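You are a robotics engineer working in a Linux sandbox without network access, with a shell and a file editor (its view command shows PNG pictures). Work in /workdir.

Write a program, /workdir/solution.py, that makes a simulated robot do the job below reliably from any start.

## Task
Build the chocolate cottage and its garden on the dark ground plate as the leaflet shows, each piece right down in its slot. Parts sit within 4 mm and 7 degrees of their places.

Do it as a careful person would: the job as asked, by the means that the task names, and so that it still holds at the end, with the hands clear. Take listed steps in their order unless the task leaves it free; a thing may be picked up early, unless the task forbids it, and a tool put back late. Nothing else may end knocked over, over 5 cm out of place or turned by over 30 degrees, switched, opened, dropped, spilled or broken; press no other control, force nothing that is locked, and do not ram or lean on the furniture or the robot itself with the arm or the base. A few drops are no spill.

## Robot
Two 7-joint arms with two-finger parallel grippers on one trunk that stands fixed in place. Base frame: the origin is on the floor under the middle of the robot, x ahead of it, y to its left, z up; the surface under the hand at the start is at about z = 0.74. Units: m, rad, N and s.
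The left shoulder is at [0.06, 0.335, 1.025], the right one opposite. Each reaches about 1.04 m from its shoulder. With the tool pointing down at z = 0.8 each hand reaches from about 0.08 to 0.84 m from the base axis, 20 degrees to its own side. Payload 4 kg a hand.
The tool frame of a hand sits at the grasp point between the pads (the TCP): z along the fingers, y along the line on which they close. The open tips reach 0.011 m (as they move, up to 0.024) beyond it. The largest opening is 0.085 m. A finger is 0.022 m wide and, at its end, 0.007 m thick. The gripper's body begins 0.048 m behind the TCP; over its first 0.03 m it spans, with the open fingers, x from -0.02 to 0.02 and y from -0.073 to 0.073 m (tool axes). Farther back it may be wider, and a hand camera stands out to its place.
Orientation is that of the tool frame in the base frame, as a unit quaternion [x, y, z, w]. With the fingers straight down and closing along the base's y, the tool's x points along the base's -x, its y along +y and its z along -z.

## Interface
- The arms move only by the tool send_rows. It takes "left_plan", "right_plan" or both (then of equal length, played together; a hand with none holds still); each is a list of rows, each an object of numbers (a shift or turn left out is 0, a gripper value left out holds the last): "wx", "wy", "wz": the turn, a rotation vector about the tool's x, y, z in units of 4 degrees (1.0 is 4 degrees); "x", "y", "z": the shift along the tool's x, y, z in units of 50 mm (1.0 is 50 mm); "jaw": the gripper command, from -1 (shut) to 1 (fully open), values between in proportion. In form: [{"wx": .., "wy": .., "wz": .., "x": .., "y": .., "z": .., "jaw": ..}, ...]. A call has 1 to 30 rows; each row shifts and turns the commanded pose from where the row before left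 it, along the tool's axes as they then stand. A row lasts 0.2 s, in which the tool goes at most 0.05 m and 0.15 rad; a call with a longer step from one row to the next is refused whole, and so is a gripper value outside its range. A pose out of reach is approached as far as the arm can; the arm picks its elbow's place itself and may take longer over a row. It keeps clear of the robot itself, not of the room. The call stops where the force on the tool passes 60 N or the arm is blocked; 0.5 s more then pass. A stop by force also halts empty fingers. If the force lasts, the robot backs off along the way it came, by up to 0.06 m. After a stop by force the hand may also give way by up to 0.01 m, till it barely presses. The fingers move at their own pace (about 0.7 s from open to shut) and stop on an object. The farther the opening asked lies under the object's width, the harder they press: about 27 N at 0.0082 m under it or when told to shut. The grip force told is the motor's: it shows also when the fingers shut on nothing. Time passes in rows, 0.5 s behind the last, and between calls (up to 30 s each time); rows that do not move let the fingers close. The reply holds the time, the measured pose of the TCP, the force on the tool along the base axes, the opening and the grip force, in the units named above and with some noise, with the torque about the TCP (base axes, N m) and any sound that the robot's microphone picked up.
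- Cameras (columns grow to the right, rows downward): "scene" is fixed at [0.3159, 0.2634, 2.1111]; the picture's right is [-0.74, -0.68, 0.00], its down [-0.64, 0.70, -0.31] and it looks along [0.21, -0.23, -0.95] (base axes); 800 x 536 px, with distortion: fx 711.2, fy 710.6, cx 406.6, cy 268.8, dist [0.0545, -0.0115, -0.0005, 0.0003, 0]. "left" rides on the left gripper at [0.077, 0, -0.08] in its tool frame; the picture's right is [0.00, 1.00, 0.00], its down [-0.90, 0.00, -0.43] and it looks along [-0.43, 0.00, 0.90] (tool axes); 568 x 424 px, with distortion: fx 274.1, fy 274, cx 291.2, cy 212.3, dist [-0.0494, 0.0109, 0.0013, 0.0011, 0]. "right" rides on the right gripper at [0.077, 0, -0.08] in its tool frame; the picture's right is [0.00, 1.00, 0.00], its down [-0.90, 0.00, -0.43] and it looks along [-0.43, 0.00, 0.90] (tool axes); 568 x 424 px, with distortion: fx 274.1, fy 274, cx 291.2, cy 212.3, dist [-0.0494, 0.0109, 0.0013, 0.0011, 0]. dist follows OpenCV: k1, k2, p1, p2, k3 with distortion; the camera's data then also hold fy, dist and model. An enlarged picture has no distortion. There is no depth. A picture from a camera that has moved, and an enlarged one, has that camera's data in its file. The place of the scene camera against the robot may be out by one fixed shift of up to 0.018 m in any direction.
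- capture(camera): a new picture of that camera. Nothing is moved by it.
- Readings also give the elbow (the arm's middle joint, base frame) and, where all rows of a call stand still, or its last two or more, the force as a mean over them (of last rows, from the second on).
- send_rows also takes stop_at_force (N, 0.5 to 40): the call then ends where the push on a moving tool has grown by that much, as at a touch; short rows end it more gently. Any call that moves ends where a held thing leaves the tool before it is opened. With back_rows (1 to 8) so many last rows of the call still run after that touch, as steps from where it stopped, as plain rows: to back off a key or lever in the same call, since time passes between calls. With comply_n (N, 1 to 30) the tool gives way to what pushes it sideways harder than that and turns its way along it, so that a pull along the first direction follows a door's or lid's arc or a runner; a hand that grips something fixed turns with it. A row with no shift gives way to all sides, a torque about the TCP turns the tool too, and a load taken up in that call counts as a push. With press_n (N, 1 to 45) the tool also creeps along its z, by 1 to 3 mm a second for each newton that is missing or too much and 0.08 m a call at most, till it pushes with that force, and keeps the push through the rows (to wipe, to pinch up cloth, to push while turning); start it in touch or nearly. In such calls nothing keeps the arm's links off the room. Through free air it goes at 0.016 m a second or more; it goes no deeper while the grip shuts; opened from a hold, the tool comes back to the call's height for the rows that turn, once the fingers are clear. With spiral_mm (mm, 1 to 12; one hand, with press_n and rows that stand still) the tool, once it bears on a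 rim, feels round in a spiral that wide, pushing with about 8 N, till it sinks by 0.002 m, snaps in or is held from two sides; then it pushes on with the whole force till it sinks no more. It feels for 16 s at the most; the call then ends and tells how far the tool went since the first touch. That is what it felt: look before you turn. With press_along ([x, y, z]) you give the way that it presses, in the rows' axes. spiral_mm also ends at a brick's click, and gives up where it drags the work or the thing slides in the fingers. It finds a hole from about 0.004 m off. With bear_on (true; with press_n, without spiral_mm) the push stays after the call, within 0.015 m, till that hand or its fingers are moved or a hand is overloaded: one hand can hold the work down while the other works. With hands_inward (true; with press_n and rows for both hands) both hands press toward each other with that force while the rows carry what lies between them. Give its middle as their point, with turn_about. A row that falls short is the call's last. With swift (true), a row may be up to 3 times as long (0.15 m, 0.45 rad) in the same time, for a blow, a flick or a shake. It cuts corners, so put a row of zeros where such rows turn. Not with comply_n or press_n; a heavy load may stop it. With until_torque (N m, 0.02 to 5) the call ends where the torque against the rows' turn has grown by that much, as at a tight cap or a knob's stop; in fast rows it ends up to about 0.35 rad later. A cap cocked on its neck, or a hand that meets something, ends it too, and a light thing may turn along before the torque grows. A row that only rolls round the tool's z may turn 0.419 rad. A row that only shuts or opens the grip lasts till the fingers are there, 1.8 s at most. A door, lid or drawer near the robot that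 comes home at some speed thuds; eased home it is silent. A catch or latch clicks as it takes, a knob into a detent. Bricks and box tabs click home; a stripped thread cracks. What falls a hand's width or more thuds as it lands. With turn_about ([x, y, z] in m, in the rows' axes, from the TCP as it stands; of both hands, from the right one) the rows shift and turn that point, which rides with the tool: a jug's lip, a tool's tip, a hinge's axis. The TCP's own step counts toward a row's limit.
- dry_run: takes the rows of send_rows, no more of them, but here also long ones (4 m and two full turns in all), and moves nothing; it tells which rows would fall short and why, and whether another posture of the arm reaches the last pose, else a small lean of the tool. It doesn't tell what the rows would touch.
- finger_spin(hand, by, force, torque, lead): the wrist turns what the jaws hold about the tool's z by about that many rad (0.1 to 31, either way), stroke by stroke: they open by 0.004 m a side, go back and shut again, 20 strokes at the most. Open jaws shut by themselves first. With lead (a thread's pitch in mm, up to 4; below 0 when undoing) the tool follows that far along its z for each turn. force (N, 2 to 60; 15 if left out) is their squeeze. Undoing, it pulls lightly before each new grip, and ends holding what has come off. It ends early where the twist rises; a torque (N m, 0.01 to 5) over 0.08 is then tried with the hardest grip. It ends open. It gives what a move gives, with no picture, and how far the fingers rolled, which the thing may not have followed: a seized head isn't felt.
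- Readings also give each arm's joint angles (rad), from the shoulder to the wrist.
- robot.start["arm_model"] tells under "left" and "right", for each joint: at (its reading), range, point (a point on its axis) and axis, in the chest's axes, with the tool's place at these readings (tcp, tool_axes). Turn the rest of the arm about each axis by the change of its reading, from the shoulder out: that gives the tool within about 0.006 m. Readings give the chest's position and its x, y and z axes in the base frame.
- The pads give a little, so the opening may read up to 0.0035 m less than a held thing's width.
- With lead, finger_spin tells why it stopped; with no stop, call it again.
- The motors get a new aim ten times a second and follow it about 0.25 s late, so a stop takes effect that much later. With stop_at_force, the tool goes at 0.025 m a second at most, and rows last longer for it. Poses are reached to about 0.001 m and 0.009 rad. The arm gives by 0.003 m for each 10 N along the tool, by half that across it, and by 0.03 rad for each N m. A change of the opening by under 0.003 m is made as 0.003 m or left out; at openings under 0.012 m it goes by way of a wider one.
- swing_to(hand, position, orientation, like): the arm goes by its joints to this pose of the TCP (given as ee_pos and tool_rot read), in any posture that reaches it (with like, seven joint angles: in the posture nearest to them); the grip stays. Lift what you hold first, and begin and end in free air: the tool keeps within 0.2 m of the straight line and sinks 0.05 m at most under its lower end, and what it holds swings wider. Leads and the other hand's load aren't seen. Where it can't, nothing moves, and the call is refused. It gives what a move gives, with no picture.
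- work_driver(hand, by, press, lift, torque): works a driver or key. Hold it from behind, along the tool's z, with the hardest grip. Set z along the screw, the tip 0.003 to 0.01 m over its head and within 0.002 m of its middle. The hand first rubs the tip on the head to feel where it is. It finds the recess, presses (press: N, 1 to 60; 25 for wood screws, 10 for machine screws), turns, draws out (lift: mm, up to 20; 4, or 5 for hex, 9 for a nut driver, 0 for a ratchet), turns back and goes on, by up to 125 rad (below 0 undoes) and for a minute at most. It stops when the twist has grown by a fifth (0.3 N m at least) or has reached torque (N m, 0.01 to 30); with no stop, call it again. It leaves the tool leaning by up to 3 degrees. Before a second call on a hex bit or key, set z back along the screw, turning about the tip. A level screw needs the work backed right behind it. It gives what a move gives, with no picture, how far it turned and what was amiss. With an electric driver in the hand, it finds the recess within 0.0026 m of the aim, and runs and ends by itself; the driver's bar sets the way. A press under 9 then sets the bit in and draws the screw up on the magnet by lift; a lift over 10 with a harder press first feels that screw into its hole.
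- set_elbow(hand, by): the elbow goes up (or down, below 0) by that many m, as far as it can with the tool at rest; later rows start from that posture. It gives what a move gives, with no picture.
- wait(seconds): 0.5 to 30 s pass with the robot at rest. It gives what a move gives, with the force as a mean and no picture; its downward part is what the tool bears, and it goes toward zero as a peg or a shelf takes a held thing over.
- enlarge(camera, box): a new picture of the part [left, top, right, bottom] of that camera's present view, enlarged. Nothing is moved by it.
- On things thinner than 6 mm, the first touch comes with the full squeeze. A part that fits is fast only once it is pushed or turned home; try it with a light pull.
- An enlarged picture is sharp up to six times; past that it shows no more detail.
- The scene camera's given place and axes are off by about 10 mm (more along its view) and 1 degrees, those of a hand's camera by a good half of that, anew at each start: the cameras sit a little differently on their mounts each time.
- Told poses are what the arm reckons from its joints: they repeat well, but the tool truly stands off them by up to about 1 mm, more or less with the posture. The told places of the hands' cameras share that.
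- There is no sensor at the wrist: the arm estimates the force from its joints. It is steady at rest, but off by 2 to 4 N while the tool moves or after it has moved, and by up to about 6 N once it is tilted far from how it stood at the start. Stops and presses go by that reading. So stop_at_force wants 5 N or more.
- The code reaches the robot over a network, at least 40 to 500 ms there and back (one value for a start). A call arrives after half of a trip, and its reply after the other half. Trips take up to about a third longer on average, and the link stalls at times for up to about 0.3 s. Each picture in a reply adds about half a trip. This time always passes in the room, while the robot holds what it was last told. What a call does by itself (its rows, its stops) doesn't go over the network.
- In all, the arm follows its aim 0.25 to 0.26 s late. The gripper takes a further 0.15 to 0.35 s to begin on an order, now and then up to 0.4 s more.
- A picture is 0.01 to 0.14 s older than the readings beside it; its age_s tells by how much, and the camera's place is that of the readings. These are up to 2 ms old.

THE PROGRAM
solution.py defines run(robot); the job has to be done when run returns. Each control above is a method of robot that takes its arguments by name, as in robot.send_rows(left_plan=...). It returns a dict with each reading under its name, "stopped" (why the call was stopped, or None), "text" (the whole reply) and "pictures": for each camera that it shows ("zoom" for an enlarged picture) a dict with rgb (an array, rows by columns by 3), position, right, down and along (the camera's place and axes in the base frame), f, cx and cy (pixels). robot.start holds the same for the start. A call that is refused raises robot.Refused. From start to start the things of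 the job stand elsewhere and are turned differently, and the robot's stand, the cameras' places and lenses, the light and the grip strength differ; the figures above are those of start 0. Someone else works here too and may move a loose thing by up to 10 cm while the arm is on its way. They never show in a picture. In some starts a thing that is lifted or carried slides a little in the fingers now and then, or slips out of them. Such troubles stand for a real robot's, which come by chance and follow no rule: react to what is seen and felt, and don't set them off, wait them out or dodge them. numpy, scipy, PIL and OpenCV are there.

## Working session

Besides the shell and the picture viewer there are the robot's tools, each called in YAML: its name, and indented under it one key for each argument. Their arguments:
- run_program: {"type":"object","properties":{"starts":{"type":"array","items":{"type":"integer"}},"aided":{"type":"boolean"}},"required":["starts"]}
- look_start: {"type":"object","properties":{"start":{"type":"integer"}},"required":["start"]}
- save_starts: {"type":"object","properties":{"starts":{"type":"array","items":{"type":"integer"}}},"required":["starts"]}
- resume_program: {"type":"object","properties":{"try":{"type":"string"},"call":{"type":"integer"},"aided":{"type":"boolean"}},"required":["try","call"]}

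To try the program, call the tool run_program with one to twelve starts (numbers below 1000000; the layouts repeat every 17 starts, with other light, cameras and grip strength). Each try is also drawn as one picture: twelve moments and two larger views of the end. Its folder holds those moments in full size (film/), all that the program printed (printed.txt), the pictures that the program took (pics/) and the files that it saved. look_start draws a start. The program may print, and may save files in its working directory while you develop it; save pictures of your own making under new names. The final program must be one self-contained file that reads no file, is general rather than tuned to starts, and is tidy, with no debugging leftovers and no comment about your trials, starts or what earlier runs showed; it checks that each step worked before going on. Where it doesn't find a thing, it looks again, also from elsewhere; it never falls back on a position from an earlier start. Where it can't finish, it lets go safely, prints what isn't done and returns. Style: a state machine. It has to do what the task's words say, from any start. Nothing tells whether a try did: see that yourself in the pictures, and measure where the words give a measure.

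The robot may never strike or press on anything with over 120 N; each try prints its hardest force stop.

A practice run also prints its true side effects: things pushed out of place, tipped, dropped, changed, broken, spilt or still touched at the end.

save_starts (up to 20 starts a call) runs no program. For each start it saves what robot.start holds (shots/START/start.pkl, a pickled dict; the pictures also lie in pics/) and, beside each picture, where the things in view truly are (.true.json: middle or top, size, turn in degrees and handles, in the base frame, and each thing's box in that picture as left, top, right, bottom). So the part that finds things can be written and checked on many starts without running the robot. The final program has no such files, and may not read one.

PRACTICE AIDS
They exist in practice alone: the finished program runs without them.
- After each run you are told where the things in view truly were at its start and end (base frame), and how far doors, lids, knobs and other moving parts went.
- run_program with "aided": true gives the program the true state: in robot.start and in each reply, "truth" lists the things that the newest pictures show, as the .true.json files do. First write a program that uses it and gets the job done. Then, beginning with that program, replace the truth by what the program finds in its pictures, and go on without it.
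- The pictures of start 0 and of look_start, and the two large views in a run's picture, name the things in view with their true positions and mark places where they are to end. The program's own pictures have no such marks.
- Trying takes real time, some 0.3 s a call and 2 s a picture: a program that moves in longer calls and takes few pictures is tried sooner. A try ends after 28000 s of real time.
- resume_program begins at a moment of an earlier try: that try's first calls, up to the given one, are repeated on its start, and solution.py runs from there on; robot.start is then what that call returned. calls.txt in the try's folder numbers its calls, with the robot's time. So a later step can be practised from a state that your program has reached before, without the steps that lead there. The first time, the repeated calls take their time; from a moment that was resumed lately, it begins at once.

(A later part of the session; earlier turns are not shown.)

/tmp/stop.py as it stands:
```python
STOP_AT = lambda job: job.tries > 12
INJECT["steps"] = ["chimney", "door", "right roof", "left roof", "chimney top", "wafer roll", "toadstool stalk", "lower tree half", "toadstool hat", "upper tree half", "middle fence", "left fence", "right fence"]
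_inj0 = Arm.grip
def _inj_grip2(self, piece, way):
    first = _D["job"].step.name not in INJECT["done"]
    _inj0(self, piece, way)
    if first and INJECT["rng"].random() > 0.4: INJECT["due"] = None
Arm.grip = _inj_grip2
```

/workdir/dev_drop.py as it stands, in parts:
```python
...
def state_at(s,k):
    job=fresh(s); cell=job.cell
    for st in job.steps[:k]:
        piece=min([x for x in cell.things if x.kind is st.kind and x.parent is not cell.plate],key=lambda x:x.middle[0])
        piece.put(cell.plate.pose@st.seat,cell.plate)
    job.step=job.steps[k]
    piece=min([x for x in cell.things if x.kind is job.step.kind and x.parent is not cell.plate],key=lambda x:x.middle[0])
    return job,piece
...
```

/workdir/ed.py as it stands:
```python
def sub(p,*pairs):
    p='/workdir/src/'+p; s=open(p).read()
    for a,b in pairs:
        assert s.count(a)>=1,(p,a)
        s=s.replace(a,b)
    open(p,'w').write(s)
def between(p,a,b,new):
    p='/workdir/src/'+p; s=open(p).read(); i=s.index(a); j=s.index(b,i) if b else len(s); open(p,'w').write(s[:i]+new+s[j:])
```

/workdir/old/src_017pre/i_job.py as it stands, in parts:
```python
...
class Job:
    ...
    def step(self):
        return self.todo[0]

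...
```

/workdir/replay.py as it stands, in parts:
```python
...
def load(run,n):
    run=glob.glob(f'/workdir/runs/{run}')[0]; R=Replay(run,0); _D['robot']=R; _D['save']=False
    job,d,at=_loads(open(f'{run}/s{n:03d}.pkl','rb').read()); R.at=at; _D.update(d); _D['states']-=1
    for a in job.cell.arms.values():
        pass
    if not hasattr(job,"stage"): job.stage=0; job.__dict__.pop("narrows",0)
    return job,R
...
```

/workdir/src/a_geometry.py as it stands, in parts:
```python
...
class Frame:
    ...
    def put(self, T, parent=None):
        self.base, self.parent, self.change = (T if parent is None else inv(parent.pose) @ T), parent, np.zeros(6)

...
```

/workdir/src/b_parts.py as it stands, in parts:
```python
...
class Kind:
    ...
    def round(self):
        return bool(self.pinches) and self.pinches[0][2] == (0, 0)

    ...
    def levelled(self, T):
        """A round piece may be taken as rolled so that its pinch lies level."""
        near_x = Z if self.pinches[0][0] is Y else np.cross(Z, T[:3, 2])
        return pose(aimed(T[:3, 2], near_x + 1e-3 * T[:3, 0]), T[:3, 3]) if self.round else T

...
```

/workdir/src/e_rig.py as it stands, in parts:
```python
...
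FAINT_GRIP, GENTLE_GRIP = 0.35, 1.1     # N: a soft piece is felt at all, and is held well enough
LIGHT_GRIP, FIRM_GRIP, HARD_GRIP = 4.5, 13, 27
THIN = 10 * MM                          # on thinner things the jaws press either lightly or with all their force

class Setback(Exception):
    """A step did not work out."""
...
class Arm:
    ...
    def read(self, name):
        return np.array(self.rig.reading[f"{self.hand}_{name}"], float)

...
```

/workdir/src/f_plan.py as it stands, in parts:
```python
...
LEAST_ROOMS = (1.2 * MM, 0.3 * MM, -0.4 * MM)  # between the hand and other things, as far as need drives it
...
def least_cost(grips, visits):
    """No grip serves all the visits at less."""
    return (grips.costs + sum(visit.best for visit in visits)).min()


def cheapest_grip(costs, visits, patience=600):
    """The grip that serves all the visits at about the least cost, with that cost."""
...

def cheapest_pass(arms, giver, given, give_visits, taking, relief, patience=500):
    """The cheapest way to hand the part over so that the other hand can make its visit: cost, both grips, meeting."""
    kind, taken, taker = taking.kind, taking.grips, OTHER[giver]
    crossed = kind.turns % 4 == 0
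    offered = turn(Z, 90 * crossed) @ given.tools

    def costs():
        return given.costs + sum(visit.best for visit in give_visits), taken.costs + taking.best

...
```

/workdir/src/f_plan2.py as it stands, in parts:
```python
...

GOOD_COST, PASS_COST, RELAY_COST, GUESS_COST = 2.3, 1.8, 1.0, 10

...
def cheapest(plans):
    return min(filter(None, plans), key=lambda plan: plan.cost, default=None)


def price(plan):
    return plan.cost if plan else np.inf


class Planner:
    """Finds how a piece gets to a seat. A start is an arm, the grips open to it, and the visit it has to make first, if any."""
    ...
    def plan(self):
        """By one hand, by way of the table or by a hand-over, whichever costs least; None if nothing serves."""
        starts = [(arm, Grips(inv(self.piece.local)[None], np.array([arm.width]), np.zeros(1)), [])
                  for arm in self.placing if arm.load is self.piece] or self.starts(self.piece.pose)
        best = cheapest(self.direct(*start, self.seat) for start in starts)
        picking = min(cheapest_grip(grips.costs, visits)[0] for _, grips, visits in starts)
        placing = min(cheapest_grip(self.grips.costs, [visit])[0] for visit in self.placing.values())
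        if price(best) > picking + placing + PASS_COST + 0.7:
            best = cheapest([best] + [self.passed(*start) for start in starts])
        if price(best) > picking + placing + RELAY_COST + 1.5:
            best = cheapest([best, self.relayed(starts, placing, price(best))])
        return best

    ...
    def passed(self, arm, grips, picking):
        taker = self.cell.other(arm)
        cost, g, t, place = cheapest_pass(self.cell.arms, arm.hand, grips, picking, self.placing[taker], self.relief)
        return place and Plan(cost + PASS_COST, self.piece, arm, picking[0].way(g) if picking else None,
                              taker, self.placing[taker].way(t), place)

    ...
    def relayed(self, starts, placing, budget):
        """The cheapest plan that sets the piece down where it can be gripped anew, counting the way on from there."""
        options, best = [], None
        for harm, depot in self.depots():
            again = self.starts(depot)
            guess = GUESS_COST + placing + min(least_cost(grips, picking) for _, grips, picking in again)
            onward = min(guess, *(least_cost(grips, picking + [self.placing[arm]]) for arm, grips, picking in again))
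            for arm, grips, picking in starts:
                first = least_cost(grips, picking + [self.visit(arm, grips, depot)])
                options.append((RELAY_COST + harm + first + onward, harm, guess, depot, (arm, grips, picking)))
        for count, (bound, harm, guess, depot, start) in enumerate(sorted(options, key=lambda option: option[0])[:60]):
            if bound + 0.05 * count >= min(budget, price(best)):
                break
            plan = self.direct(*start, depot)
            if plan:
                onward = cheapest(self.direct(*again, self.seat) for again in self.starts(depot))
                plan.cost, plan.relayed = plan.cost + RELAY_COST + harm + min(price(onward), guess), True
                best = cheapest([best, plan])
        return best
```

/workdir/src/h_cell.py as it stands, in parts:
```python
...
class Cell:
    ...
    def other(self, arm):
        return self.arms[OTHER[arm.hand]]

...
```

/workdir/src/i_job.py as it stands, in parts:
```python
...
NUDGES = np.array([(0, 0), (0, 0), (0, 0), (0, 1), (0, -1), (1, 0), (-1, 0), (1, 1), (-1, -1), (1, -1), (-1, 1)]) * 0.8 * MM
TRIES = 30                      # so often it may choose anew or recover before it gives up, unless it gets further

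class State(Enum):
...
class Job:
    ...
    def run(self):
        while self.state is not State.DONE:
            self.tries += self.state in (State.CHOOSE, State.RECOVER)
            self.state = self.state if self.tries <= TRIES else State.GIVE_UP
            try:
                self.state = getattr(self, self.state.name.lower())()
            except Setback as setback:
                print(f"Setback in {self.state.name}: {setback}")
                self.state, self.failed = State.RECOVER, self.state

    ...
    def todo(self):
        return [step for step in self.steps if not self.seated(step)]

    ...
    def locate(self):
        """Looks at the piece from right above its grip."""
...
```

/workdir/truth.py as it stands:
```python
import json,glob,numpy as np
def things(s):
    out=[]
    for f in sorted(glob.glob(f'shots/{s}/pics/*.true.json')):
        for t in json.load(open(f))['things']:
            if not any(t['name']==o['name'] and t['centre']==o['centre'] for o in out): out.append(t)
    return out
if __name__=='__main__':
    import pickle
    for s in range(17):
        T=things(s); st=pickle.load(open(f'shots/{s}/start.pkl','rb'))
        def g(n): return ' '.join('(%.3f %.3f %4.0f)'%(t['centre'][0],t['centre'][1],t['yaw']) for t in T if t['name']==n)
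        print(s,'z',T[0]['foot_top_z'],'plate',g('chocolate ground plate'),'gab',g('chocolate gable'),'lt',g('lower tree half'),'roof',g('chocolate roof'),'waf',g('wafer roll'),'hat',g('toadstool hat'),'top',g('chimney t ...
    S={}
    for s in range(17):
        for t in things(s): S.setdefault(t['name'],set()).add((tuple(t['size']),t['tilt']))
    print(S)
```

```bash
cd /workdir; cat dev_drop2.py; cat dev_plan.py | head -60; cat ed.py; cat replay.py
```

```text
"""dev_drop2.py seed part parts [cases]: plans for the simulated drops"""
import sys; B=sys.argv[1:]
exec(open('/workdir/dev_drop.py').read().split("if __name__=='__main__':\n    rng")[0])
cases=pickle.load(open(f'/tmp/drops{B[0]}.pkl','rb'))
only=list(map(int,B[3:]))
for n,(s,k,where,T,E) in enumerate(cases):
    if n%int(B[2])!=int(B[1]) or only and n not in only: continue
    job,piece=state_at(s,k); cell=job.cell; piece.put(piece.kind.levelled(E)); cell.strays.add(piece); t=time.process_time(); out=[]
    at=piece.middle*1000-(0,0,740)
    if at[2]<-10: print(n,'floor'); continue
    for _ in range(4):
        try: job.choose()
        except Setback: out.append('NONE'); break
        p=job.plan; out.append(f"{p.cost:.1f} {p.picker.hand[0]} {d(p.pick)} {p.placer.hand[0]} {d(p.place)}{' RELAY' if p.relayed else ''}")
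        if not p.relayed: break
        piece.put(p.place.part)
    print(n,s,job.step.name,at,'tilt %.0f'%np.degrees(np.arccos(E[2,2])),' | '.join(out),'cpu %.0f'%(time.process_time()-t),flush=True)
import glob,pickle,time,sys
exec(''.join(open(f).read() for f in sorted(glob.glob('/workdir/src/[abcef]_*.py'))))
from truth import things as truth
np.set_printoptions(precision=2,suppress=True,linewidth=160)
# hat / pot places read off the top-down mosaics (pixel in tile)
HP={0:((157,134),(106,136)),1:((149,149),(113,146)),2:((144,111),(116,75)),3:((148,140),(175,146)),4:((162,141),(155,95)),5:((190,121),(127,112)),6:((177,86),(126,139)),7:((140,149),(136,70)),8:((167,130),(141,88)),9:((155,129),(132,129)),10:((141,118),(152,78)),11:((174,130),(143,116)),12:((162,103),(124,73)),13:((190,117),(153,113)),14:((171,115),(164,82)),15:((178,129),(144,94)),16:((190,108),(129,71))}
HOUSE_RACK,GARDEN_RACK=RACKS
def layout(s):
    T=truth(s); g=lambda n:[t for t in T if t['name']==n]; P=lambda t:shift([t['centre'][0],t['centre'][1],0.74])@turn(Z,t['yaw'])
    plate=Thing(PLATE.shape,P(g('chocolate ground plate')[0]),kind=PLATE); out=[plate]
    gab=min(g('chocolate gable'),key=lambda t:t['centre'][0]) if len(g('chocolate gable'))==2 else None
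    hr=P(gab)@standing(55,-25,0) if gab else P(g('chocolate chimney')[0])@standing(-65,-60,0)
    lt=g('lower tree half'); gr=P(lt[0])@standing(40,-50,0) if lt else P(g('upper tree half')[0])@standing(-50,-50,0)
    for k,M in ((HOUSE_RACK,hr),(GARDEN_RACK,gr)):
        r=Thing(k.shape,M,kind=k); out.append(r)
        out+=[Thing(c.shape,standing(x,y,RACK_FLOOR),r,c) for c,x,y in RACKS[k]]
    out+=[Thing(ROOF.shape,P(t),kind=ROOF) for t in g('chocolate roof')]
    w=g('wafer roll'); w=P(w[0]) if w else shift([0.7,-0.5,0.74])@turn(Z,-90)
    out.append(Thing(WAFER.shape,w@standing(0,0,5.5)@turn(X,90),kind=WAFER))
    for k,(u,v) in zip((HAT,POT),HP[s%17]): out.append(Thing(k.shape,shift([1.15-v*0.0025,0.6-u*0.0025,0.74]),kind=k))
    return out
def start(s): return pickle.load(open(f'/workdir/shots/{s}/start.pkl','rb'))
if __name__=='__main__':
    for k in (GABLE,WALL,DOOR,CHIMNEY,ROOF,FENCE,LOWER_TREE,UPPER_TREE,STALK,POT,HAT,WAFER):
        t=time.time(); print(k.name,len(grips_of(k).costs),round(time.time()-t,1),end='; ')
    print(len(hand_at(0.02).skin))
    table=Thing(Shape([box((400,1300),(-800,800),(-40,0),'table')]),shift(Z*0.74))
    for s in map(int,sys.argv[1:]):
        class Rb: start=start(s)
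        rig=Rig(Rb); arms={h:Arm(rig,h) for h in HANDS}; W=layout(s); plate=W[0]; done={}
        for st in leaflet_steps():
            t=time.time()
            piece=min([x for x in W if x.kind is st.kind and x not in done.values()],key=lambda x:x.middle[0]); G=grips_of(st.kind)
            seat=raised(plate.pose@st.seat,st.let_go*MM); env=[x for x in W if x is not piece]+[table]
            def rise(T):
                top=max(x.corners[:,2].max() for x in env[:-1]+[plate] if np.linalg.norm((x.middle-T[:3,3])[:2])<0.13 or x is plate)
                return max(0.04,top+0.02-apply(T,st.kind.shape.corners)[:,2].min())
            V={h:(Visit(arms[h],st.kind,G,piece.pose,env,PICK_GAP,max(0.08,rise(piece.pose))),Visit(arms[h],st.kind,G,seat,env,RELEASE_GAP,rise(seat))) for h in HANDS}
            t1=time.time()-t
            (c,g),h=min(((cheapest_grip(G.costs,V[h]),h) for h in HANDS),key=lambda e:e[0][0])
            def d(v,g):
                w=v.way(g); T=w.part@w.grip; return 'tilt %2.0f camz %4.1f spare %3.0f back %2.0f room %.1f'%(np.degrees(np.arccos(-T[2,2])),T[2,0],1000*v.model.spare_reach(raised(T,w.rise)),w.back*1000,1000*clearance(hand_at(G.widths[g]+2*v.gap).skin,T,env,.01)[0])
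            if g is not None: txt=f'{h[0]} {c:.1f} w{G.widths[g]*1000:.0f} g{G.costs[g]:.1f} tip {apply(G.tools[g],Z*tip_reach(G.widths[g]))*1000} | {d(V[h][0],g)} | {d(V[h][1],g)}'
            else: txt='NO DIRECT'
            if c>5:
                (c2,p),h=min(((cheapest_pass(st.kind,arms,h,G,G.costs,[V[h][0]],V[OTHER[h]][1],env),h) for h in HANDS),key=lambda e:e[0][0])
                txt+=f'\n      PASS {h[0]} {c2:.1f} '+(f'w{G.widths[p.give]*1000:.0f} {G.widths[p.take]*1000:.0f} {d(V[h][0],p.give)} | {d(V[OTHER[h]][1],p.take)} {p.part[:3,3]}' if p else 'NONE')
            print(s,f'{st.name:16s}{t1:.1f}/{time.time()-t:.1f}s',txt)
            piece.put(raised(seat,-st.let_go*MM),plate); done[st.name]=piece
def sub(p,*pairs):
    p='/workdir/src/'+p; s=open(p).read()
    for a,b in pairs:
        assert s.count(a)>=1,(p,a)
        s=s.replace(a,b)
    open(p,'w').write(s)
def between(p,a,b,new):
    p='/workdir/src/'+p; s=open(p).read(); i=s.index(a); j=s.index(b,i) if b else len(s); open(p,'w').write(s[:i]+new+s[j:])
"""replay.py RUN STATE [count]: re-runs states offline on the recorded replies; overlays go to v/o*.png"""
import sys,glob,pickle,os
sys.path.insert(0,'/workdir')
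exec(''.join(open(f).read() for f in sorted(glob.glob('/workdir/src/*.py')))+open('/workdir/dev_log.py').read())
from mont import mont
def overlay(view,traced,gain=1.5):
    im=np.clip(view.rgb*gain,0,255).astype(np.uint8)[...,::-1].copy()
    tr=Trace(view,traced)
    if len(tr.points):
        s,o=tr.scan(5); ok=(s*(np.abs(o)<(1.2+0.35*tr.per_mm)[:,None])).max(1)>np.where(tr.plain,0.3,0.15)
        for p,k,m in zip(tr.pixels,ok,tr.plain): cv2.circle(im,tuple(np.rint(p*8).astype(int)),8,((0,255,0) if k else (0,0,255)) if m else (255,200,0),-1,cv2.LINE_AA,3)
    return im
class Replay:
    class Refused(Exception): pass
    def __init__(self,run,at):
        self.replies=pickle.load(open(run+'/replies.pkl','rb')); self.at=at
        self.files=[f for f in sorted(glob.glob(run+'/pics/*.png'),key=lambda f:int(os.path.basename(f).split('_')[0])) if not os.path.basename(f).startswith('000')]
    def picture(self,p):
        p=dict(p); p['rgb']=cv2.imread(self.files[p['index']])[...,::-1].copy(); return p
    def __getattr__(self,control):
        def f(**a):
            pic=control in('capture','enlarge')
            while (self.replies[self.at][0] in('capture','enlarge'))!=pic:
                if not pic: return self.last()
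                self.at+=1
            c,r=self.replies[self.at]; self.at+=1
            if isinstance(r,str): raise self.Refused(r)
            r=dict(r); ps=[self.picture(p) for p in r['pictures'].values()]
            r['pictures']={n:p for p in ps for n in('zoom','left','right')} if False else ({('zoom' if control=='enlarge' else a['camera']):ps[0]} if ps else {})
            return r
        return f
    def last(self):
        return [r for c,r in self.replies[:self.at] if not isinstance(r,str) and 'left_ee_pos' in r][-1]
def load(run,n):
    run=glob.glob(f'/workdir/runs/{run}')[0]; R=Replay(run,0); _D['robot']=R; _D['save']=False
    job,d,at=_loads(open(f'{run}/s{n:03d}.pkl','rb').read()); R.at=at; _D.update(d); _D['states']-=1
    for a in job.cell.arms.values():
        pass
    if not hasattr(job,"stage"): job.stage=0; job.__dict__.pop("narrows",0)
    return job,R
IMS=[]
def hook(views,traced,r):
    for v in views: IMS.append((overlay(v,traced),f'{traced[0].kind.name[:12]} {r[0]:.2f}'))
if __name__=='__main__':
    job,R=load(sys.argv[1],int(sys.argv[2])); _D['hook']=hook
    try:
        for _ in range(int(sys.argv[3]) if len(sys.argv)>3 else 1): job.state=getattr(job,job.state.name.lower())()
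    except (Setback,IndexError) as e: print('ENDED',repr(e))
    for f in glob.glob('/workdir/v/o*.png'): os.remove(f)
    for k in range(0,len(IMS),4): mont([i for i,_ in IMS[k:k+4]],2,f'/workdir/v/o{k//4}.png',1,[l for _,l in IMS[k:k+4]])
    print(len(IMS),'overlays')
```

```bash
cd /workdir; cat src/b_parts.py
```

```text
# ---------------------------------------------------------------- the kit (mm; z up from each part's foot)

def standing(x, y, z, degrees=0):
    return shift(np.array([x, y, z]) * MM) @ turn(Z, degrees)


def paint(outline, half, colour="cream"):
    return plank(outline, half + 0.2, colour, paint=True)


def rectangle(x0, x1, z0, z1):
    return [(x0, z0), (x1, z0), (x1, z1), (x0, z1)]


def arc(radius, z, angles):
    return [(radius * np.cos(a * DEG), z + radius * np.sin(a * DEG)) for a in angles]


def foot(half_width, half, top, colour, left=None):
    """The bevelled lower end of a part, which goes into a slot."""
    left = -half_width if left is None else left
    return Solid(list(product((left, half_width), (-half, half), (BEVEL[1], top)))
                 + list(product((left + BEVEL[0], half_width - BEVEL[0]), (BEVEL[0] - half, half - BEVEL[0]), (0,))),
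                 colour)


def planks(outlines, half, colour):
    return [plank(outline, half, colour) for outline in outlines]


def gable_shape():
    eaves = both([(38, 54.3), (44.7, 48.7), (53.7, 59.4), (49.6, 62.9), (45.6, 58.1)])
    return Shape([foot(38, 4, 20, "milk"), plank(whole([(38, 20), (38, 64.4), (0, 96.3)]), 4, "milk")]
                 + planks([[(x, z) for x, z in e[:2] + e[4:]] + [(e[0][0], 64.4)] for e in eaves], 4, "milk")
                 + planks([e[1:] for e in eaves], 4, "milk") + [paint(arc(8, 71.3, range(0, 360, 15)), 4)])


def wall_shape():
    panes = [p for x in (9.8, 19.3) for z in (27, 37.7) for p in both(rectangle(x, x + 8.2, z, z + 9.3))]
    return Shape([foot(30, 4, 20, "milk"), plank(rectangle(-41, 41, 9.6, 63), 4, "milk")] + [paint(p, 4) for p in panes])


def door_shape():
    return Shape([foot(13, 3, 20, "pink"), plank([(-13, 20), (13, 20)] + arc(13, 39, range(0, 181, 15)), 3, "pink"),
                  paint(whole([(0, 33), (5, 39), (0, 45)]), 3)])


def chimney_shape():
    courses = [box((-10.2, 10.2), (-10.2, 10.2), (z, z + 1.3), "milk", paint=True) for z in range(21, 96, 12)]
    body = box((-9.75, 9.75), (-9.75, 9.75), (0, 100.7), "dark")
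    return Shape([body, lathe([(4, 99), (4, 108.5), (2.8, 111)], "dark")] + courses)


def tree_shape(slit, top):
    """A tree half with a slit from below or from above."""
    tiers = [[(27.2, 18), (14.5, 44)], [(22, 44), (9.7, 68)]]
    if slit == "below":
        solids = [foot(14, 2.85, 18, "green", left=3.4), foot(-3.4, 2.85, 18, "green", left=-14)]
        outlines = both(tiers[0] + [(3.4, 44), (3.4, 18)]) + [whole(tiers[1]), whole([(15.7, 68), (0, top)])]
    else:
        solids = [foot(14, 2.85, 18, "green")]
        outlines = ([whole(tiers[0])] + both(tiers[1] + [(3.4, 68), (3.4, 44)])
                    + both([(15.7, 68), (6.6, top), (4.9, top), (3.4, 68)]))
    return Shape(solids + planks(outlines, 2.85, "green"))


def fence_shape():
    pickets = [[(x - 4.6, 20), (x + 4.6, 20), (x + 4.6, 30.5), (x, 37), (x - 4.6, 30.5)] for x in 9.2 * np.arange(-2, 3)]
    joints = [paint(rectangle(x - 0.5, x + 0.5, 10, 30), 3, "milk") for x in 9.2 * np.arange(-1.5, 2)]
    return Shape([foot(23, 3, 20, "cream")] + planks(pickets, 3, "cream") + joints)


def roof_shape():
    """It lies on its ribs; x points to the iced edge."""
    ribs = [Solid([(x + dx, side * y, z) for dx in (-2.7, 2.7) for side in (1, -1) for y, z in ((40.5, 10), (37, 0))], "dark")
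            for x in (-13, 8)]
    return Shape([box((-28.7, 26), (-57.5, 57.5), (10, 17), "dark"), box((26, 29), (-58, 58), (10, 17.5), "cream")] + ribs)


def slot_box(x, y, width, depth, heights, play=0.25):
    return box((x - width / 2 - play, x + width / 2 + play), (y - depth / 2 - play, y + depth / 2 + play), heights, "slot", paint=True)


def plate_shape():
    mouths = [slot_box(*slot, (PLATE_TOP - 1, PLATE_TOP + 0.02)) for slot in PLATE_SLOTS]
    return Shape([box((-132, 132), (-102, 102), (0, 5), "gold", exact=False),
                  box((-120, 120), (-90, 90), (5, PLATE_TOP - 3), "dark", exact=False),
                  box((-120, 120), (-90, 90), (PLATE_TOP - 3, PLATE_TOP), "dark")] + mouths,
                 [slot_box(*slot, (SLOT_FLOOR, 30), 1) for slot in PLATE_SLOTS])


def rack_shape(half_x, half_y, stock):
    feet = [np.ptp(kind.shape.corners[kind.shape.corners[:, 2] < 4 * MM], axis=0) / MM for kind, _, _ in stock]
    return Shape([box((-half_x, half_x), (-half_y, half_y), (0, 12), "blue")],
                 [slot_box(x, y, *size[:2], (RACK_FLOOR, 30), 1.5) for (_, x, y), size in zip(stock, feet)])


@dataclass(eq=False)
class Kind:
    """A kind of thing. A pinch is (axis, width, span along x or y, span along z) of two faces that jaws can take."""
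    name: str
    shape: Shape
    pinches: tuple = ()
    turns: int = 2                  # it looks the same after 1 / turns of a turn about z
    squeezes: tuple = ()            # a soft thing is felt for in steps: the jaws are sent so many mm under its width
    rests: tuple = (90,)            # turns about x in which it rests safely on the table, the usual one first
    alike_upside_down: bool = False
    yielding: bool = False          # a hard grip would flatten it

    @property
    def soft(self):
        return bool(self.squeezes)

    @property
    def round(self):
        return bool(self.pinches) and self.pinches[0][2] == (0, 0)

    def resting(self, rest, heading, level):
        """Its pose on a surface of this height, with its middle over the origin."""
        T = turn(Z, heading) @ turn(X, rest)
        return shift(np.r_[-apply(T, self.shape.middle)[:2], level - apply(T, self.shape.corners)[:, 2].min()]) @ T

    def levelled(self, T):
        """A round piece may be taken as rolled so that its pinch lies level."""
        near_x = Z if self.pinches[0][0] is Y else np.cross(Z, T[:3, 2])
        return pose(aimed(T[:3, 2], near_x + 1e-3 * T[:3, 0]), T[:3, 3]) if self.round else T

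    @cached_property
    def symmetries(self):
        flips = [np.eye(4)] + [turn(X, 180)] * self.alike_upside_down
        return np.array([turn(Z, k * 360 / self.turns) @ flip for k in range(self.turns) for flip in flips])

    def nearest(self, T, like):
        """Of the poses that look the same as T, the one turned least from the other pose."""
        alike = T @ self.symmetries
        return alike[np.einsum("kij,ij->k", alike[:, :3, :3], like[:3, :3]).argmax()]

    def sits_at(self, T, place):
        """Whether a piece at this pose is right down in that place."""
        place = self.nearest(place, T)
        place = pose(aimed(place[:3, 2], T[:3, 0]), place[:3, 3]) if self.round else place
        error = apply(T, self.shape.middle) - apply(place, self.shape.middle)
        return np.linalg.norm(error) < 3 * MM and error[2] < 2 * MM and gap(place, T)[1] < 5 * DEG


BEVEL = (0.7, 3.0)
PLATE_TOP, SLOT_FLOOR, RACK_FLOOR = 17, 8, 4
PLATE_SLOTS = [(5, 68, 76, 8), (5, -24, 76, 8), (-29, 22, 8, 60), (39, 22, 8, 60), (5, -34.5, 26, 6), (77, 40, 20, 20),
               (94, -28, 14, 14), (-86, 25, 28, 6), (-86, 25, 6, 28), (-90, -74, 46, 6), (-40, -74, 46, 6), (50, -74, 46, 6)]
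ROUND = 24

PLATE = Kind("ground plate", plate_shape(), turns=1, rests=(0,))
GABLE = Kind("gable", gable_shape(), ((Y, 8, (-38, 38), (0, 96)), (X, 76, (-4, 4), (3, 48))))
WALL = Kind("side wall", wall_shape(), ((Y, 8, (-41, 41), (0, 63)), (Z, 63, (-29, 29), (-3, 3))))
DOOR = Kind("door", door_shape(), ((Y, 6, (-13, 13), (0, 52)), (X, 26, (-3, 3), (3, 39))))
CHIMNEY = Kind("chimney", chimney_shape(), ((Y, 19.5, (-9, 9), (3, 99)),), turns=4, rests=(0, 90))
ROOF = Kind("roof", roof_shape(), ((X, 57.4, (-57, 57), (10, 17)),), turns=1, rests=(0, 180))
FENCE = Kind("fence", fence_shape(), ((Y, 6, (-23, 23), (0, 37)), (X, 46, (-3, 3), (3, 30))))
LOWER_TREE = Kind("lower tree half", tree_shape("above", 87), ((Y, 6, (-27, 27), (0, 87)), (X, 28, (-3, 3), (3, 17))), yielding=True)
UPPER_TREE = Kind("upper tree half", tree_shape("below", 101), ((Y, 6, (-27, 27), (0, 101)), (X, 28, (-3, 3), (3, 17))), yielding=True)
STALK = Kind("toadstool stalk", Shape([lathe([(6, 0), (6.7, 3), (6.7, 30), (5.4, 33)], "cream")]),
             ((Y, 13.5, (0, 0), (3, 30)),), ROUND, rests=(0, 90))
POT = Kind("chimney top", Shape([lathe([(9, 0), (8, 15)], "cream"), lathe([(9, 15), (9, 18.2)], "cream"),
                                 lathe([(4.5, 18), (4.5, 18.22)], "slot", paint=True)]),
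           ((Y, 17.4, (0, 0), (0, 18)),), ROUND, (-0.2, 0.2, 0.6, 1, 1.4, 1.8), (0, 90, 180))
HAT = Kind("toadstool hat", Shape([lathe([(18, 0), (18.4, 7), (16, 13), (10, 17.5), (3, 19.2)], "red")]),
           ((Y, 36.5, (0, 0), (0, 7.5)),), ROUND, (0.4, 0.8, 1.2, 1.6, 2), (0, 180))
WAFER = Kind("wafer roll", Shape([lathe([(5.5, -55), (5.5, 55)], "wafer")]),
             ((X, 11, (0, 0), (-55, 55)),), 2, (0.8, 1.2), alike_upside_down=True)

HOUSE_STOCK = [(GABLE, -55, 25), (GABLE, -55, 75), (WALL, -55, -75), (WALL, -55, -25),
               (CHIMNEY, 65, 60), (STALK, 65, -10), (DOOR, 65, -75)]
GARDEN_STOCK = [(LOWER_TREE, -40, 50), (UPPER_TREE, 50, 50), (FENCE, -40, -50), (FENCE, -40, 0), (FENCE, 50, 0)]
RACKS = {Kind("house rack", rack_shape(120, 100, HOUSE_STOCK), turns=1, rests=(0,)): HOUSE_STOCK,
         Kind("garden rack", rack_shape(90, 75, GARDEN_STOCK), turns=1, rests=(0,)): GARDEN_STOCK}
LOOSE = [ROOF, ROOF, WAFER, HAT, POT]


@dataclass(eq=False)
class Step:
    """A piece's seat on the plate. Heights are in mm over that seat."""
    name: str
    kind: Kind
    seat: np.ndarray
    narrows: tuple = (PLATE_TOP - SLOT_FLOOR,)      # heights at which it enters a gap
    let_go: float = 0                               # height at which it is let go
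    leeway: float = 1                               # how much wider than a slot that gap is
    slants: tuple = ()                              # poses over which it enters the first gaps, instead of the seat


def leaflet_steps():
    def slot(index, degrees=0):
        return standing(*PLATE_SLOTS[index][:2], SLOT_FLOOR, degrees)

    def wall(name, index):
        """It goes between the gables one shoulder after the other, each with room to spare."""
        slants = [slot(index) @ standing(0, aside, 9.6) @ turn(X, 3.5) @ standing(0, 0, -9.6, 90) for aside in (1.5, -1.5)]
        return Step(name, WALL, slot(index, 90), (64.5, 59, 53, 9), slants=tuple(slants))

    house = standing(5, 22, SLOT_FLOOR)
    eave = standing(45.3, 0, 58.35) @ turn(Y, 40) @ standing(-28.7, 0, -10)
    return [Step("back gable", GABLE, slot(0)), Step("front gable", GABLE, slot(1)), wall("right wall", 3), wall("left wall", 2),
            Step("chimney", CHIMNEY, slot(5)), Step("door", DOOR, slot(4)),
            Step("right roof", ROOF, house @ eave, (14,), 0.6, 2),
            Step("left roof", ROOF, house @ turn(Z, 180) @ eave, (14,), 0.6, 2),
            Step("chimney top", POT, slot(5) @ standing(0, 0, 100.7), (11,), 0, 2),
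            Step("wafer roll", WAFER, house @ standing(0, 0, 101.8) @ turn(X, 90), (10,), 4, 2),
            Step("toadstool stalk", STALK, slot(6)), Step("lower tree half", LOWER_TREE, slot(7)),
            Step("toadstool hat", HAT, slot(6) @ standing(0, 0, 25.1), (8,), 0, 2),
            Step("upper tree half", UPPER_TREE, slot(8, 90), (87, 44, 9)),
            Step("middle fence", FENCE, slot(10)), Step("left fence", FENCE, slot(9)), Step("right fence", FENCE, slot(11))]


# ---------------------------------------------------------------- the hand (mm, in the tool frame)

FULL_OPENING = 85.3 * MM
WRIST_BACK = 0.3094


def tip_reach(opening):
    """How far the fingertips stand beyond the TCP at this opening."""
    return np.sqrt(0.0575 ** 2 - (opening / 2 - 0.0057) ** 2) - 0.033


def rod(a, b, radius, half, side):
    """A link of a finger between two (y, z) joints."""
    ring = [(radius * np.cos(t), radius * np.sin(t)) for t in np.arange(8) * np.pi / 4]
    return Solid([(x, side * (y + dy), z + dz) for x in (-half, half) for y, z in (a, b) for dy, dz in ring],
                 "black", exact=False)


@lru_cache(maxsize=None)
def hand_shape(opening_mm, margin=4):
    """The hand at this opening; all but the fingers is grown by the margin."""
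    w, tip, m = opening_mm / 2, tip_reach(opening_mm * MM) / MM, margin
    driver = (1 - opening_mm * MM / FULL_OPENING) * 0.8
    knuckle = (30.6 + 34 * np.cos(driver), -86 + 34 * np.sin(driver))
    pad = whole([(11, tip - 37.5), (11, tip - 2.5), (8.5, tip)])
    fingers, links = [], []
    for side in (1, -1):
        fingers += [Solid([(x, side * y, z) for x, z in pad for y in (w, w + 7)], "black", exact=False),
                    box((-8, 8), (side * (w + 7), side * (w + 13.5)), (tip - 44, tip - 5.5), "black", exact=False)]
        links += [rod((w + 7.5, tip - 45), (w + 26, tip - 51), 7.5, 14, side),
                  rod((w + 26, tip - 51), knuckle, 8 + m / 2, 14 + m / 2, side),
                  rod((w + 7.5, tip - 45), (13.2, -77.5), 7, 19.5, side)]
    palm = [(x, s * y, z) for x in (-20, 20) for s in (1, -1) for y, z in ((20, -48 + m / 2), (43, -80), (43, -100))]
    camera = [(x, y, z) for y in (-15 - 2 * m, 15 + 2 * m)
              for x, z in ((62 - m, -93 + m), (87, -82 + 2 * m), (101 + 2 * m, -105), (79, -118 - m), (35, -127), (35, -112))]
    return Shape(fingers + [Solid(camera, "black", exact=False), Solid(palm, "black", exact=False)] + links + [
        box((-55 - m, -30), (-17 - m, 17 + m), (-122, -83 + m), "black", exact=False),
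        lathe([(39 + m, -99 + m), (39 + m, -150)], "black", 12, exact=False),
        lathe([(39 + m, -150), (48 + m, -260)], "robot", 12, exact=False),
        box((30, 78 + m), (-47 - m, 47 + m), (-175, -141 + m), "robot", exact=False)])


def pad_middle(opening):
    """The place about which a held piece may turn."""
    return shift(Z * (tip_reach(opening) - 8 * MM))


def sway(shape, local, width):
    """Points, in the tool's frame, of a held piece as it is and as its weight may turn it about the pads."""
    pads = pad_middle(width)
    lever = np.hypot(*apply(inv(pads) @ local, shape.middle)[[0, 2]])
    angles = np.interp(lever, (0.01, 0.025), (12, 55)) * np.linspace(-1, 1, 5)
    points = np.vstack([shape.corners[ConvexHull(shape.corners).vertices], shape.skin[::12]])
    return swept(points, [pads @ turn(Y, angle) @ inv(pads) @ local for angle in angles]).reshape(-1, 3)


def hand_at(opening):
    return hand_shape(round(min(opening, FULL_OPENING) / MM))


@lru_cache(maxsize=None)
def limb_shape(length_mm):
    return Shape([lathe([(30, -50), (55, -20), (55, length_mm + 20), (30, length_mm + 50)], "robot", 8, exact=False)])
```

```bash
cd /workdir; python3 - <<'E'
from ed import *
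sub('f_plan2.py',
("""        placing = min(cheapest_grip(self.grips.costs, [visit])[0] for visit in self.placing.values())
        if price(best) > picking + placing + PASS_COST + 0.7:
""","""        placing = {arm: cheapest_grip(self.grips.costs, [visit])[0] for arm, visit in self.placing.items()}
        if price(best) > picking + min(placing.values()) + PASS_COST + 0.7:
"""),
("""        if price(best) > picking + placing + RELAY_COST + 1.5:
""","""        if price(best) > picking + min(placing.values()) + RELAY_COST + 1.5:
"""),
("""            guess = GUESS_COST + placing + min(least_cost(grips, picking) for _, grips, picking in again)
""","""            guess = GUESS_COST + min(least_cost(grips, picking) + placing[self.cell.other(arm)] for arm, grips, picking in again)
"""))
E
export OMP_NUM_THREADS=1; (timeout 550 python3 dev_drop2.py 1 0 1 3 &  timeout 550 python3 dev_drop2.py 1 0 1 88; wait)
```

```text
88 0 left wall [642.61 319.06  16.01] tilt 90 16.0 l w63 t0 b0 l w63 t0 b0 RELAY | 16.2 l w63 t0 b0 l w63 t0 b0 RELAY | 7.3 l w63 t0 b0 r w8 t15 b0 cpu 115
3 16 left wall [683.74 331.07  16.04] tilt 90 15.9 l w63 t0 b0 l w63 t0 b0 RELAY | 16.0 l w63 t0 b0 l w63 t0 b0 RELAY | 16.0 l w63 t0 b0 l w63 t0 b0 RELAY | 16.0 l w63 t0 b0 l w63 t0 b0 RELAY cpu 168
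```

```bash
cd /workdir; cat > /tmp/t50.py <<'E'
import sys; B=sys.argv[1:]
exec(open('/workdir/dev_drop.py').read().split("if __name__=='__main__':\n    rng")[0])
cases=pickle.load(open('/tmp/drops1.pkl','rb'))
s,k,where,T,E=cases[int(B[0])]
job,piece=state_at(s,k); cell=job.cell; piece.put(piece.kind.levelled(E)); cell.strays.add(piece)
job.step=job.todo[0]
_hf=hands_fit; _me=meeting; _sv=serves; C=dict(hf=0,hfok=0,me=0,meok=0,sv=0)
def hands_fit(*a,**k):
    r=_hf(*a,**k); C['hf']+=1; C['hfok']+=r; return r
def meeting(*a,**k):
    r=_me(*a,**k); C['me']+=1; C['meok']+=r is not None; return r
def serves(*a):
    C['sv']+=1; return _sv(*a)
for least in LEAST_ROOMS:
    P=Planner(cell,piece,job.seat,least)
    starts=P.starts(piece.pose)
    print('least',least,'pick',[cheapest_grip(g.costs,v)[0] for _,g,v in starts],'place',[cheapest_grip(P.grips.costs,[v])[0] for v in P.placing.values()])
    for st in starts:
        for k in C: C[k]=0
        t=time.time(); p=P.passed(*st); print(st[0].hand,price(p),C,round(time.time()-t,1), 'finite',np.isfinite(st[2][0].best).sum(), np.isfinite(P.placing[cell.other(st[0])].best).sum())
E
export OMP_NUM_THREADS=1; (timeout 550 python3 /tmp/t50.py 3 > /tmp/a.txt &  timeout 550 python3 /tmp/t50.py 88 > /tmp/b.txt; wait); cat /tmp/a.txt /tmp/b.txt
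```

```text
least 0.0012 pick [np.float64(2.206032279220073), inf] place [np.float64(0.7417999406882928), np.float64(0.9656552626624958)]
left inf {'hf': 271, 'hfok': 0, 'me': 0, 'meok': 0, 'sv': 998} 4.8 finite 460 6391
right inf {'hf': 0, 'hfok': 0, 'me': 0, 'meok': 0, 'sv': 0} 0.0 finite 0 9605
least 0.0003 pick [np.float64(2.443413310823961), inf] place [np.float64(0.7417999406882928), np.float64(0.9656552626624958)]
left 7.873108263716096 {'hf': 208, 'hfok': 1, 'me': 1, 'meok': 1, 'sv': 757} 5.0 finite 798 6425
right inf {'hf': 0, 'hfok': 0, 'me': 0, 'meok': 0, 'sv': 0} 0.0 finite 0 9666
least -0.0004 pick [np.float64(2.443413310823961), inf] place [np.float64(0.7417999406882928), np.float64(0.9656552626624958)]
left 7.017279981920125 {'hf': 138, 'hfok': 1, 'me': 1, 'meok': 1, 'sv': 523} 3.7 finite 1018 6716
right inf {'hf': 0, 'hfok': 0, 'me': 0, 'meok': 0, 'sv': 0} 0.0 finite 0 9727
least 0.0012 pick [np.float64(2.219175263862489), np.float64(6.8225358631338775)] place [np.float64(1.0231991383731502), np.float64(0.7591253259360843)]
left inf {'hf': 253, 'hfok': 0, 'me': 0, 'meok': 0, 'sv': 997} 5.1 finite 508 6085
right inf {'hf': 152, 'hfok': 0, 'me': 0, 'meok': 0, 'sv': 464} 1.3 finite 4 426
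least 0.0003 pick [np.float64(2.457135025204706), np.float64(6.535566420556012)] place [np.float64(1.0231991383731502), np.float64(0.7591253259360843)]
left 7.8682473861518005 {'hf': 288, 'hfok': 1, 'me': 1, 'meok': 1, 'sv': 949} 5.6 finite 804 6208
right inf {'hf': 414, 'hfok': 0, 'me': 0, 'meok': 0, 'sv': 999} 1.8 finite 18 496
least -0.0004 pick [np.float64(2.457135025204706), np.float64(6.535566420556012)] place [np.float64(1.0231991383731502), np.float64(0.7591253259360843)]
left 6.93766972870806 {'hf': 254, 'hfok': 1, 'me': 1, 'meok': 1, 'sv': 913} 5.9 finite 848 6444
right inf {'hf': 392, 'hfok': 0, 'me': 0, 'meok': 0, 'sv': 1000} 2.2 finite 30 544
```

```bash
cd /workdir; python3 - <<'E'
from ed import *
between('i_job.py',"        for least in LEAST_ROOMS:\n            self.plan = None","    def locate(self):",
'''        self.plan = None
        for least in LEAST_ROOMS:
            for piece in held or [thing for thing in spare if thing in cell.strays] or spare:
                if price(self.plan) > GOOD_COST:
                    self.plan = cheapest([self.plan, Planner(cell, piece, self.seat, least).plan()])
            if price(self.plan) < GUESS_COST:
                break
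        if not self.plan:
            raise Setback(f"no grip takes the {self.step.name} to its place")
        return State.LOCATE if self.plan.pick else self.onward

''')
E
grep -h PLAN runs/023_*/log.txt runs/018_*/log.txt | awk '{print int($2)}' | sort -n | uniq -c
export OMP_NUM_THREADS=1; (timeout 550 python3 dev_drop2.py 1 0 1 3 &  timeout 550 python3 dev_drop2.py 1 0 1 88; wait); python3 replay.py 023_start44 85 2>&1 | tail
```

```text
     32 0
    115 1
     60 2
     23 3
     18 4
      4 5
      1 6
      5 7
      3 8
     14 9
      5 10
      3 19
88 0 left wall [642.61 319.06  16.01] tilt 90 16.0 l w63 t0 b0 l w63 t0 b0 RELAY | 16.2 l w63 t0 b0 l w63 t0 b0 RELAY | 7.3 l w63 t0 b0 r w8 t15 b0 cpu 320
== 85 CHOOSE [chimney top] call 450 t 0 cpu 0
    PLAN 5.5 left w17 tilt 60 back 0 rise 70 -> left w17 tilt 60 back 0 rise 40  cpu 5.1
0 overlays
```

```bash
cd /workdir; python3 - <<'E'
from ed import *
sub('f_plan.py',("relief, patience=500):","relief, patience=2000):"))
E
export OMP_NUM_THREADS=1; (timeout 280 python3 dev_drop2.py 1 0 1 3 &  timeout 280 python3 dev_drop2.py 1 0 1 88; wait); grep -h PLAN runs/023_*/log.txt runs/018_*/log.txt | awk '{print int($NF/5)*5}' | sort -n | uniq -c;  grep -H PLAN runs/023_*/log.txt runs/018_*/log.txt | awk '$3>9' | cut -c1-170
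```

```text
88 0 left wall [642.61 319.06  16.01] tilt 90 6.7 l w63 t0 b0 r w8 t15 b0 cpu 21
3 16 left wall [683.74 331.07  16.04] tilt 90 7.4 l w63 t0 b0 r w8 t15 b0 cpu 23
    187 0
     75 5
     16 10
      4 15
      1 25
runs/023_start41/log.txt:    PLAN 10.2 right w57 tilt 15 back 0 rise 70 -> left w57 tilt 67 back 35 rise 72 MEET [710. 100. 842.] cpu 2.3
runs/023_start41/log.txt:    PLAN 9.2 right w57 tilt 45 back 0 rise 70 -> left w57 tilt 42 back 0 rise 72 MEET [665.  75. 831.] cpu 4.2
runs/023_start41/log.txt:    PLAN 19.5 right w28 tilt 5 back 35 rise 70 -> right w28 tilt 60 back 0 rise 70 RELAY [ 792. -271.] cpu 7.0
runs/023_start41/log.txt:    PLAN 19.0 right w28 tilt 2 back 35 rise 70 -> right w28 tilt 60 back 0 rise 70 RELAY [ 810. -259.] cpu 12.1
runs/023_start41/log.txt:    PLAN 19.1 right w28 tilt 14 back 0 rise 70 -> right w28 tilt 45 back 0 rise 139 RELAY [ 740. -249.] cpu 9.6
runs/023_start41/log.txt:    PLAN 9.2 left w28 tilt 15 back 0 rise 106 -> right w6 tilt 30 back 0 rise 128 MEET [616. 178. 822.] cpu 4.7
runs/023_start41/log.txt:    PLAN 9.4 left w28 tilt 16 back 0 rise 106 -> right w6 tilt 30 back 0 rise 128 MEET [616. 178. 822.] cpu 5.7
runs/023_start41/log.txt:    PLAN 9.2 left w28 tilt 16 back 0 rise 106 -> right w6 tilt 30 back 0 rise 128 MEET [616. 178. 822.] cpu 6.1
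runs/023_start41/log.txt:    PLAN 9.3 left w28 tilt 16 back 0 rise 106 -> right w6 tilt 30 back 0 rise 128 MEET [616. 178. 822.] cpu 6.5
runs/023_start41/log.txt:    PLAN 9.1 right w28 tilt 30 back 0 rise 106 -> left w6 tilt 30 back 0 rise 128 MEET [668. 102. 858.] cpu 4.9
runs/023_start42/log.txt:    PLAN 9.8 right w57 tilt 15 back 0 rise 125 -> left w57 tilt 67 back 35 rise 72 MEET [665.  85. 846.] cpu 2.9
runs/023_start43/log.txt:    PLAN 9.1 right w57 tilt 45 back 0 rise 70 -> left w57 tilt 48 back 35 rise 71 MEET [665.  87. 853.] cpu 2.3
runs/023_start44/log.txt:    PLAN 10.2 right w57 tilt 15 back 0 rise 70 -> left w57 tilt 67 back 35 rise 72 MEET [710.  60. 843.] cpu 1.1
runs/023_start45/log.txt:    PLAN 9.9 right w57 tilt 45 back 0 rise 70 -> left w57 tilt 42 back 35 rise 72 MEET [665. 108. 842.] cpu 2.5
runs/023_start47/log.txt:    PLAN 9.3 right w57 tilt 45 back 0 rise 70 -> left w57 tilt 42 back 0 rise 72 MEET [665.  75. 831.] cpu 2.1
runs/018_start25/log.txt:    PLAN 10.6 right w57 tilt 15 back 0 rise 125 -> right w57 tilt 15 back 0 rise 125 RELAY [ 740. -310.] cpu 3.8
runs/018_start27/log.txt:    PLAN 10.1 right w57 tilt 30 back 0 rise 70 -> left w57 tilt 67 back 35 rise 72 MEET [710.  78. 844.] cpu 1.9
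runs/018_start28/log.txt:    PLAN 9.4 right w57 tilt 45 back 0 rise 70 -> left w57 tilt 42 back 0 rise 72 MEET [724.  75. 836.] cpu 1.9
runs/018_start30/log.txt:    PLAN 9.3 right w57 tilt 45 back 0 rise 70 -> left w57 tilt 42 back 0 rise 72 MEET [665.  75. 831.] cpu 2.1
runs/018_start31/log.txt:    PLAN 9.1 right w57 tilt 15 back 0 rise 70 -> right w57 tilt 15 back 0 rise 125 RELAY [ 680. -460.] cpu 3.2
runs/018_start32/log.txt:    PLAN 10.1 right w57 tilt 15 back 0 rise 125 -> left w57 tilt 67 back 35 rise 72 MEET [710.  86. 832.] cpu 1.8
```

```bash
cd /workdir; python3 - <<'E'
from ed import *
sub('f_plan2.py',("GUESS_COST = 2.3, 1.8, 1.0, 10","GUESS_COST = 2.3, 1.8, 1.0, 12"))
sub('e_rig.py',("LIGHT_GRIP, FIRM_GRIP, HARD_GRIP = 4.5, 13, 27\n","LIGHT_GRIP, FIRM_GRIP, HARD_GRIP = 4.5, 13, 27      # N: enough for a thin piece, for a thick one, and too much for two hands\n"))
sub('i_job.py',("""            self.tries += self.state in (State.CHOOSE, State.RECOVER)
""","""            self.tries += self.state in (State.CHOOSE, State.RECOVER)
            self.tries += 5 * (self.state is State.RECOVER and self.failed in (State.SURVEY, State.CHOOSE))
"""),
("TRIES = 30                      # so often it may choose anew or recover before it gives up, unless it gets further",
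 "TRIES = 30      # so often it may choose anew or recover without getting further; a vain search or plan counts sixfold"))
E
echo 'STOP_AT = lambda job: job.tries > 15' > /tmp/stop.py; python3 build.py dev_log.py /tmp/stop.py; rm -rf old/src_026; cp -r src old/src_026
```

```text
2757 lines
```

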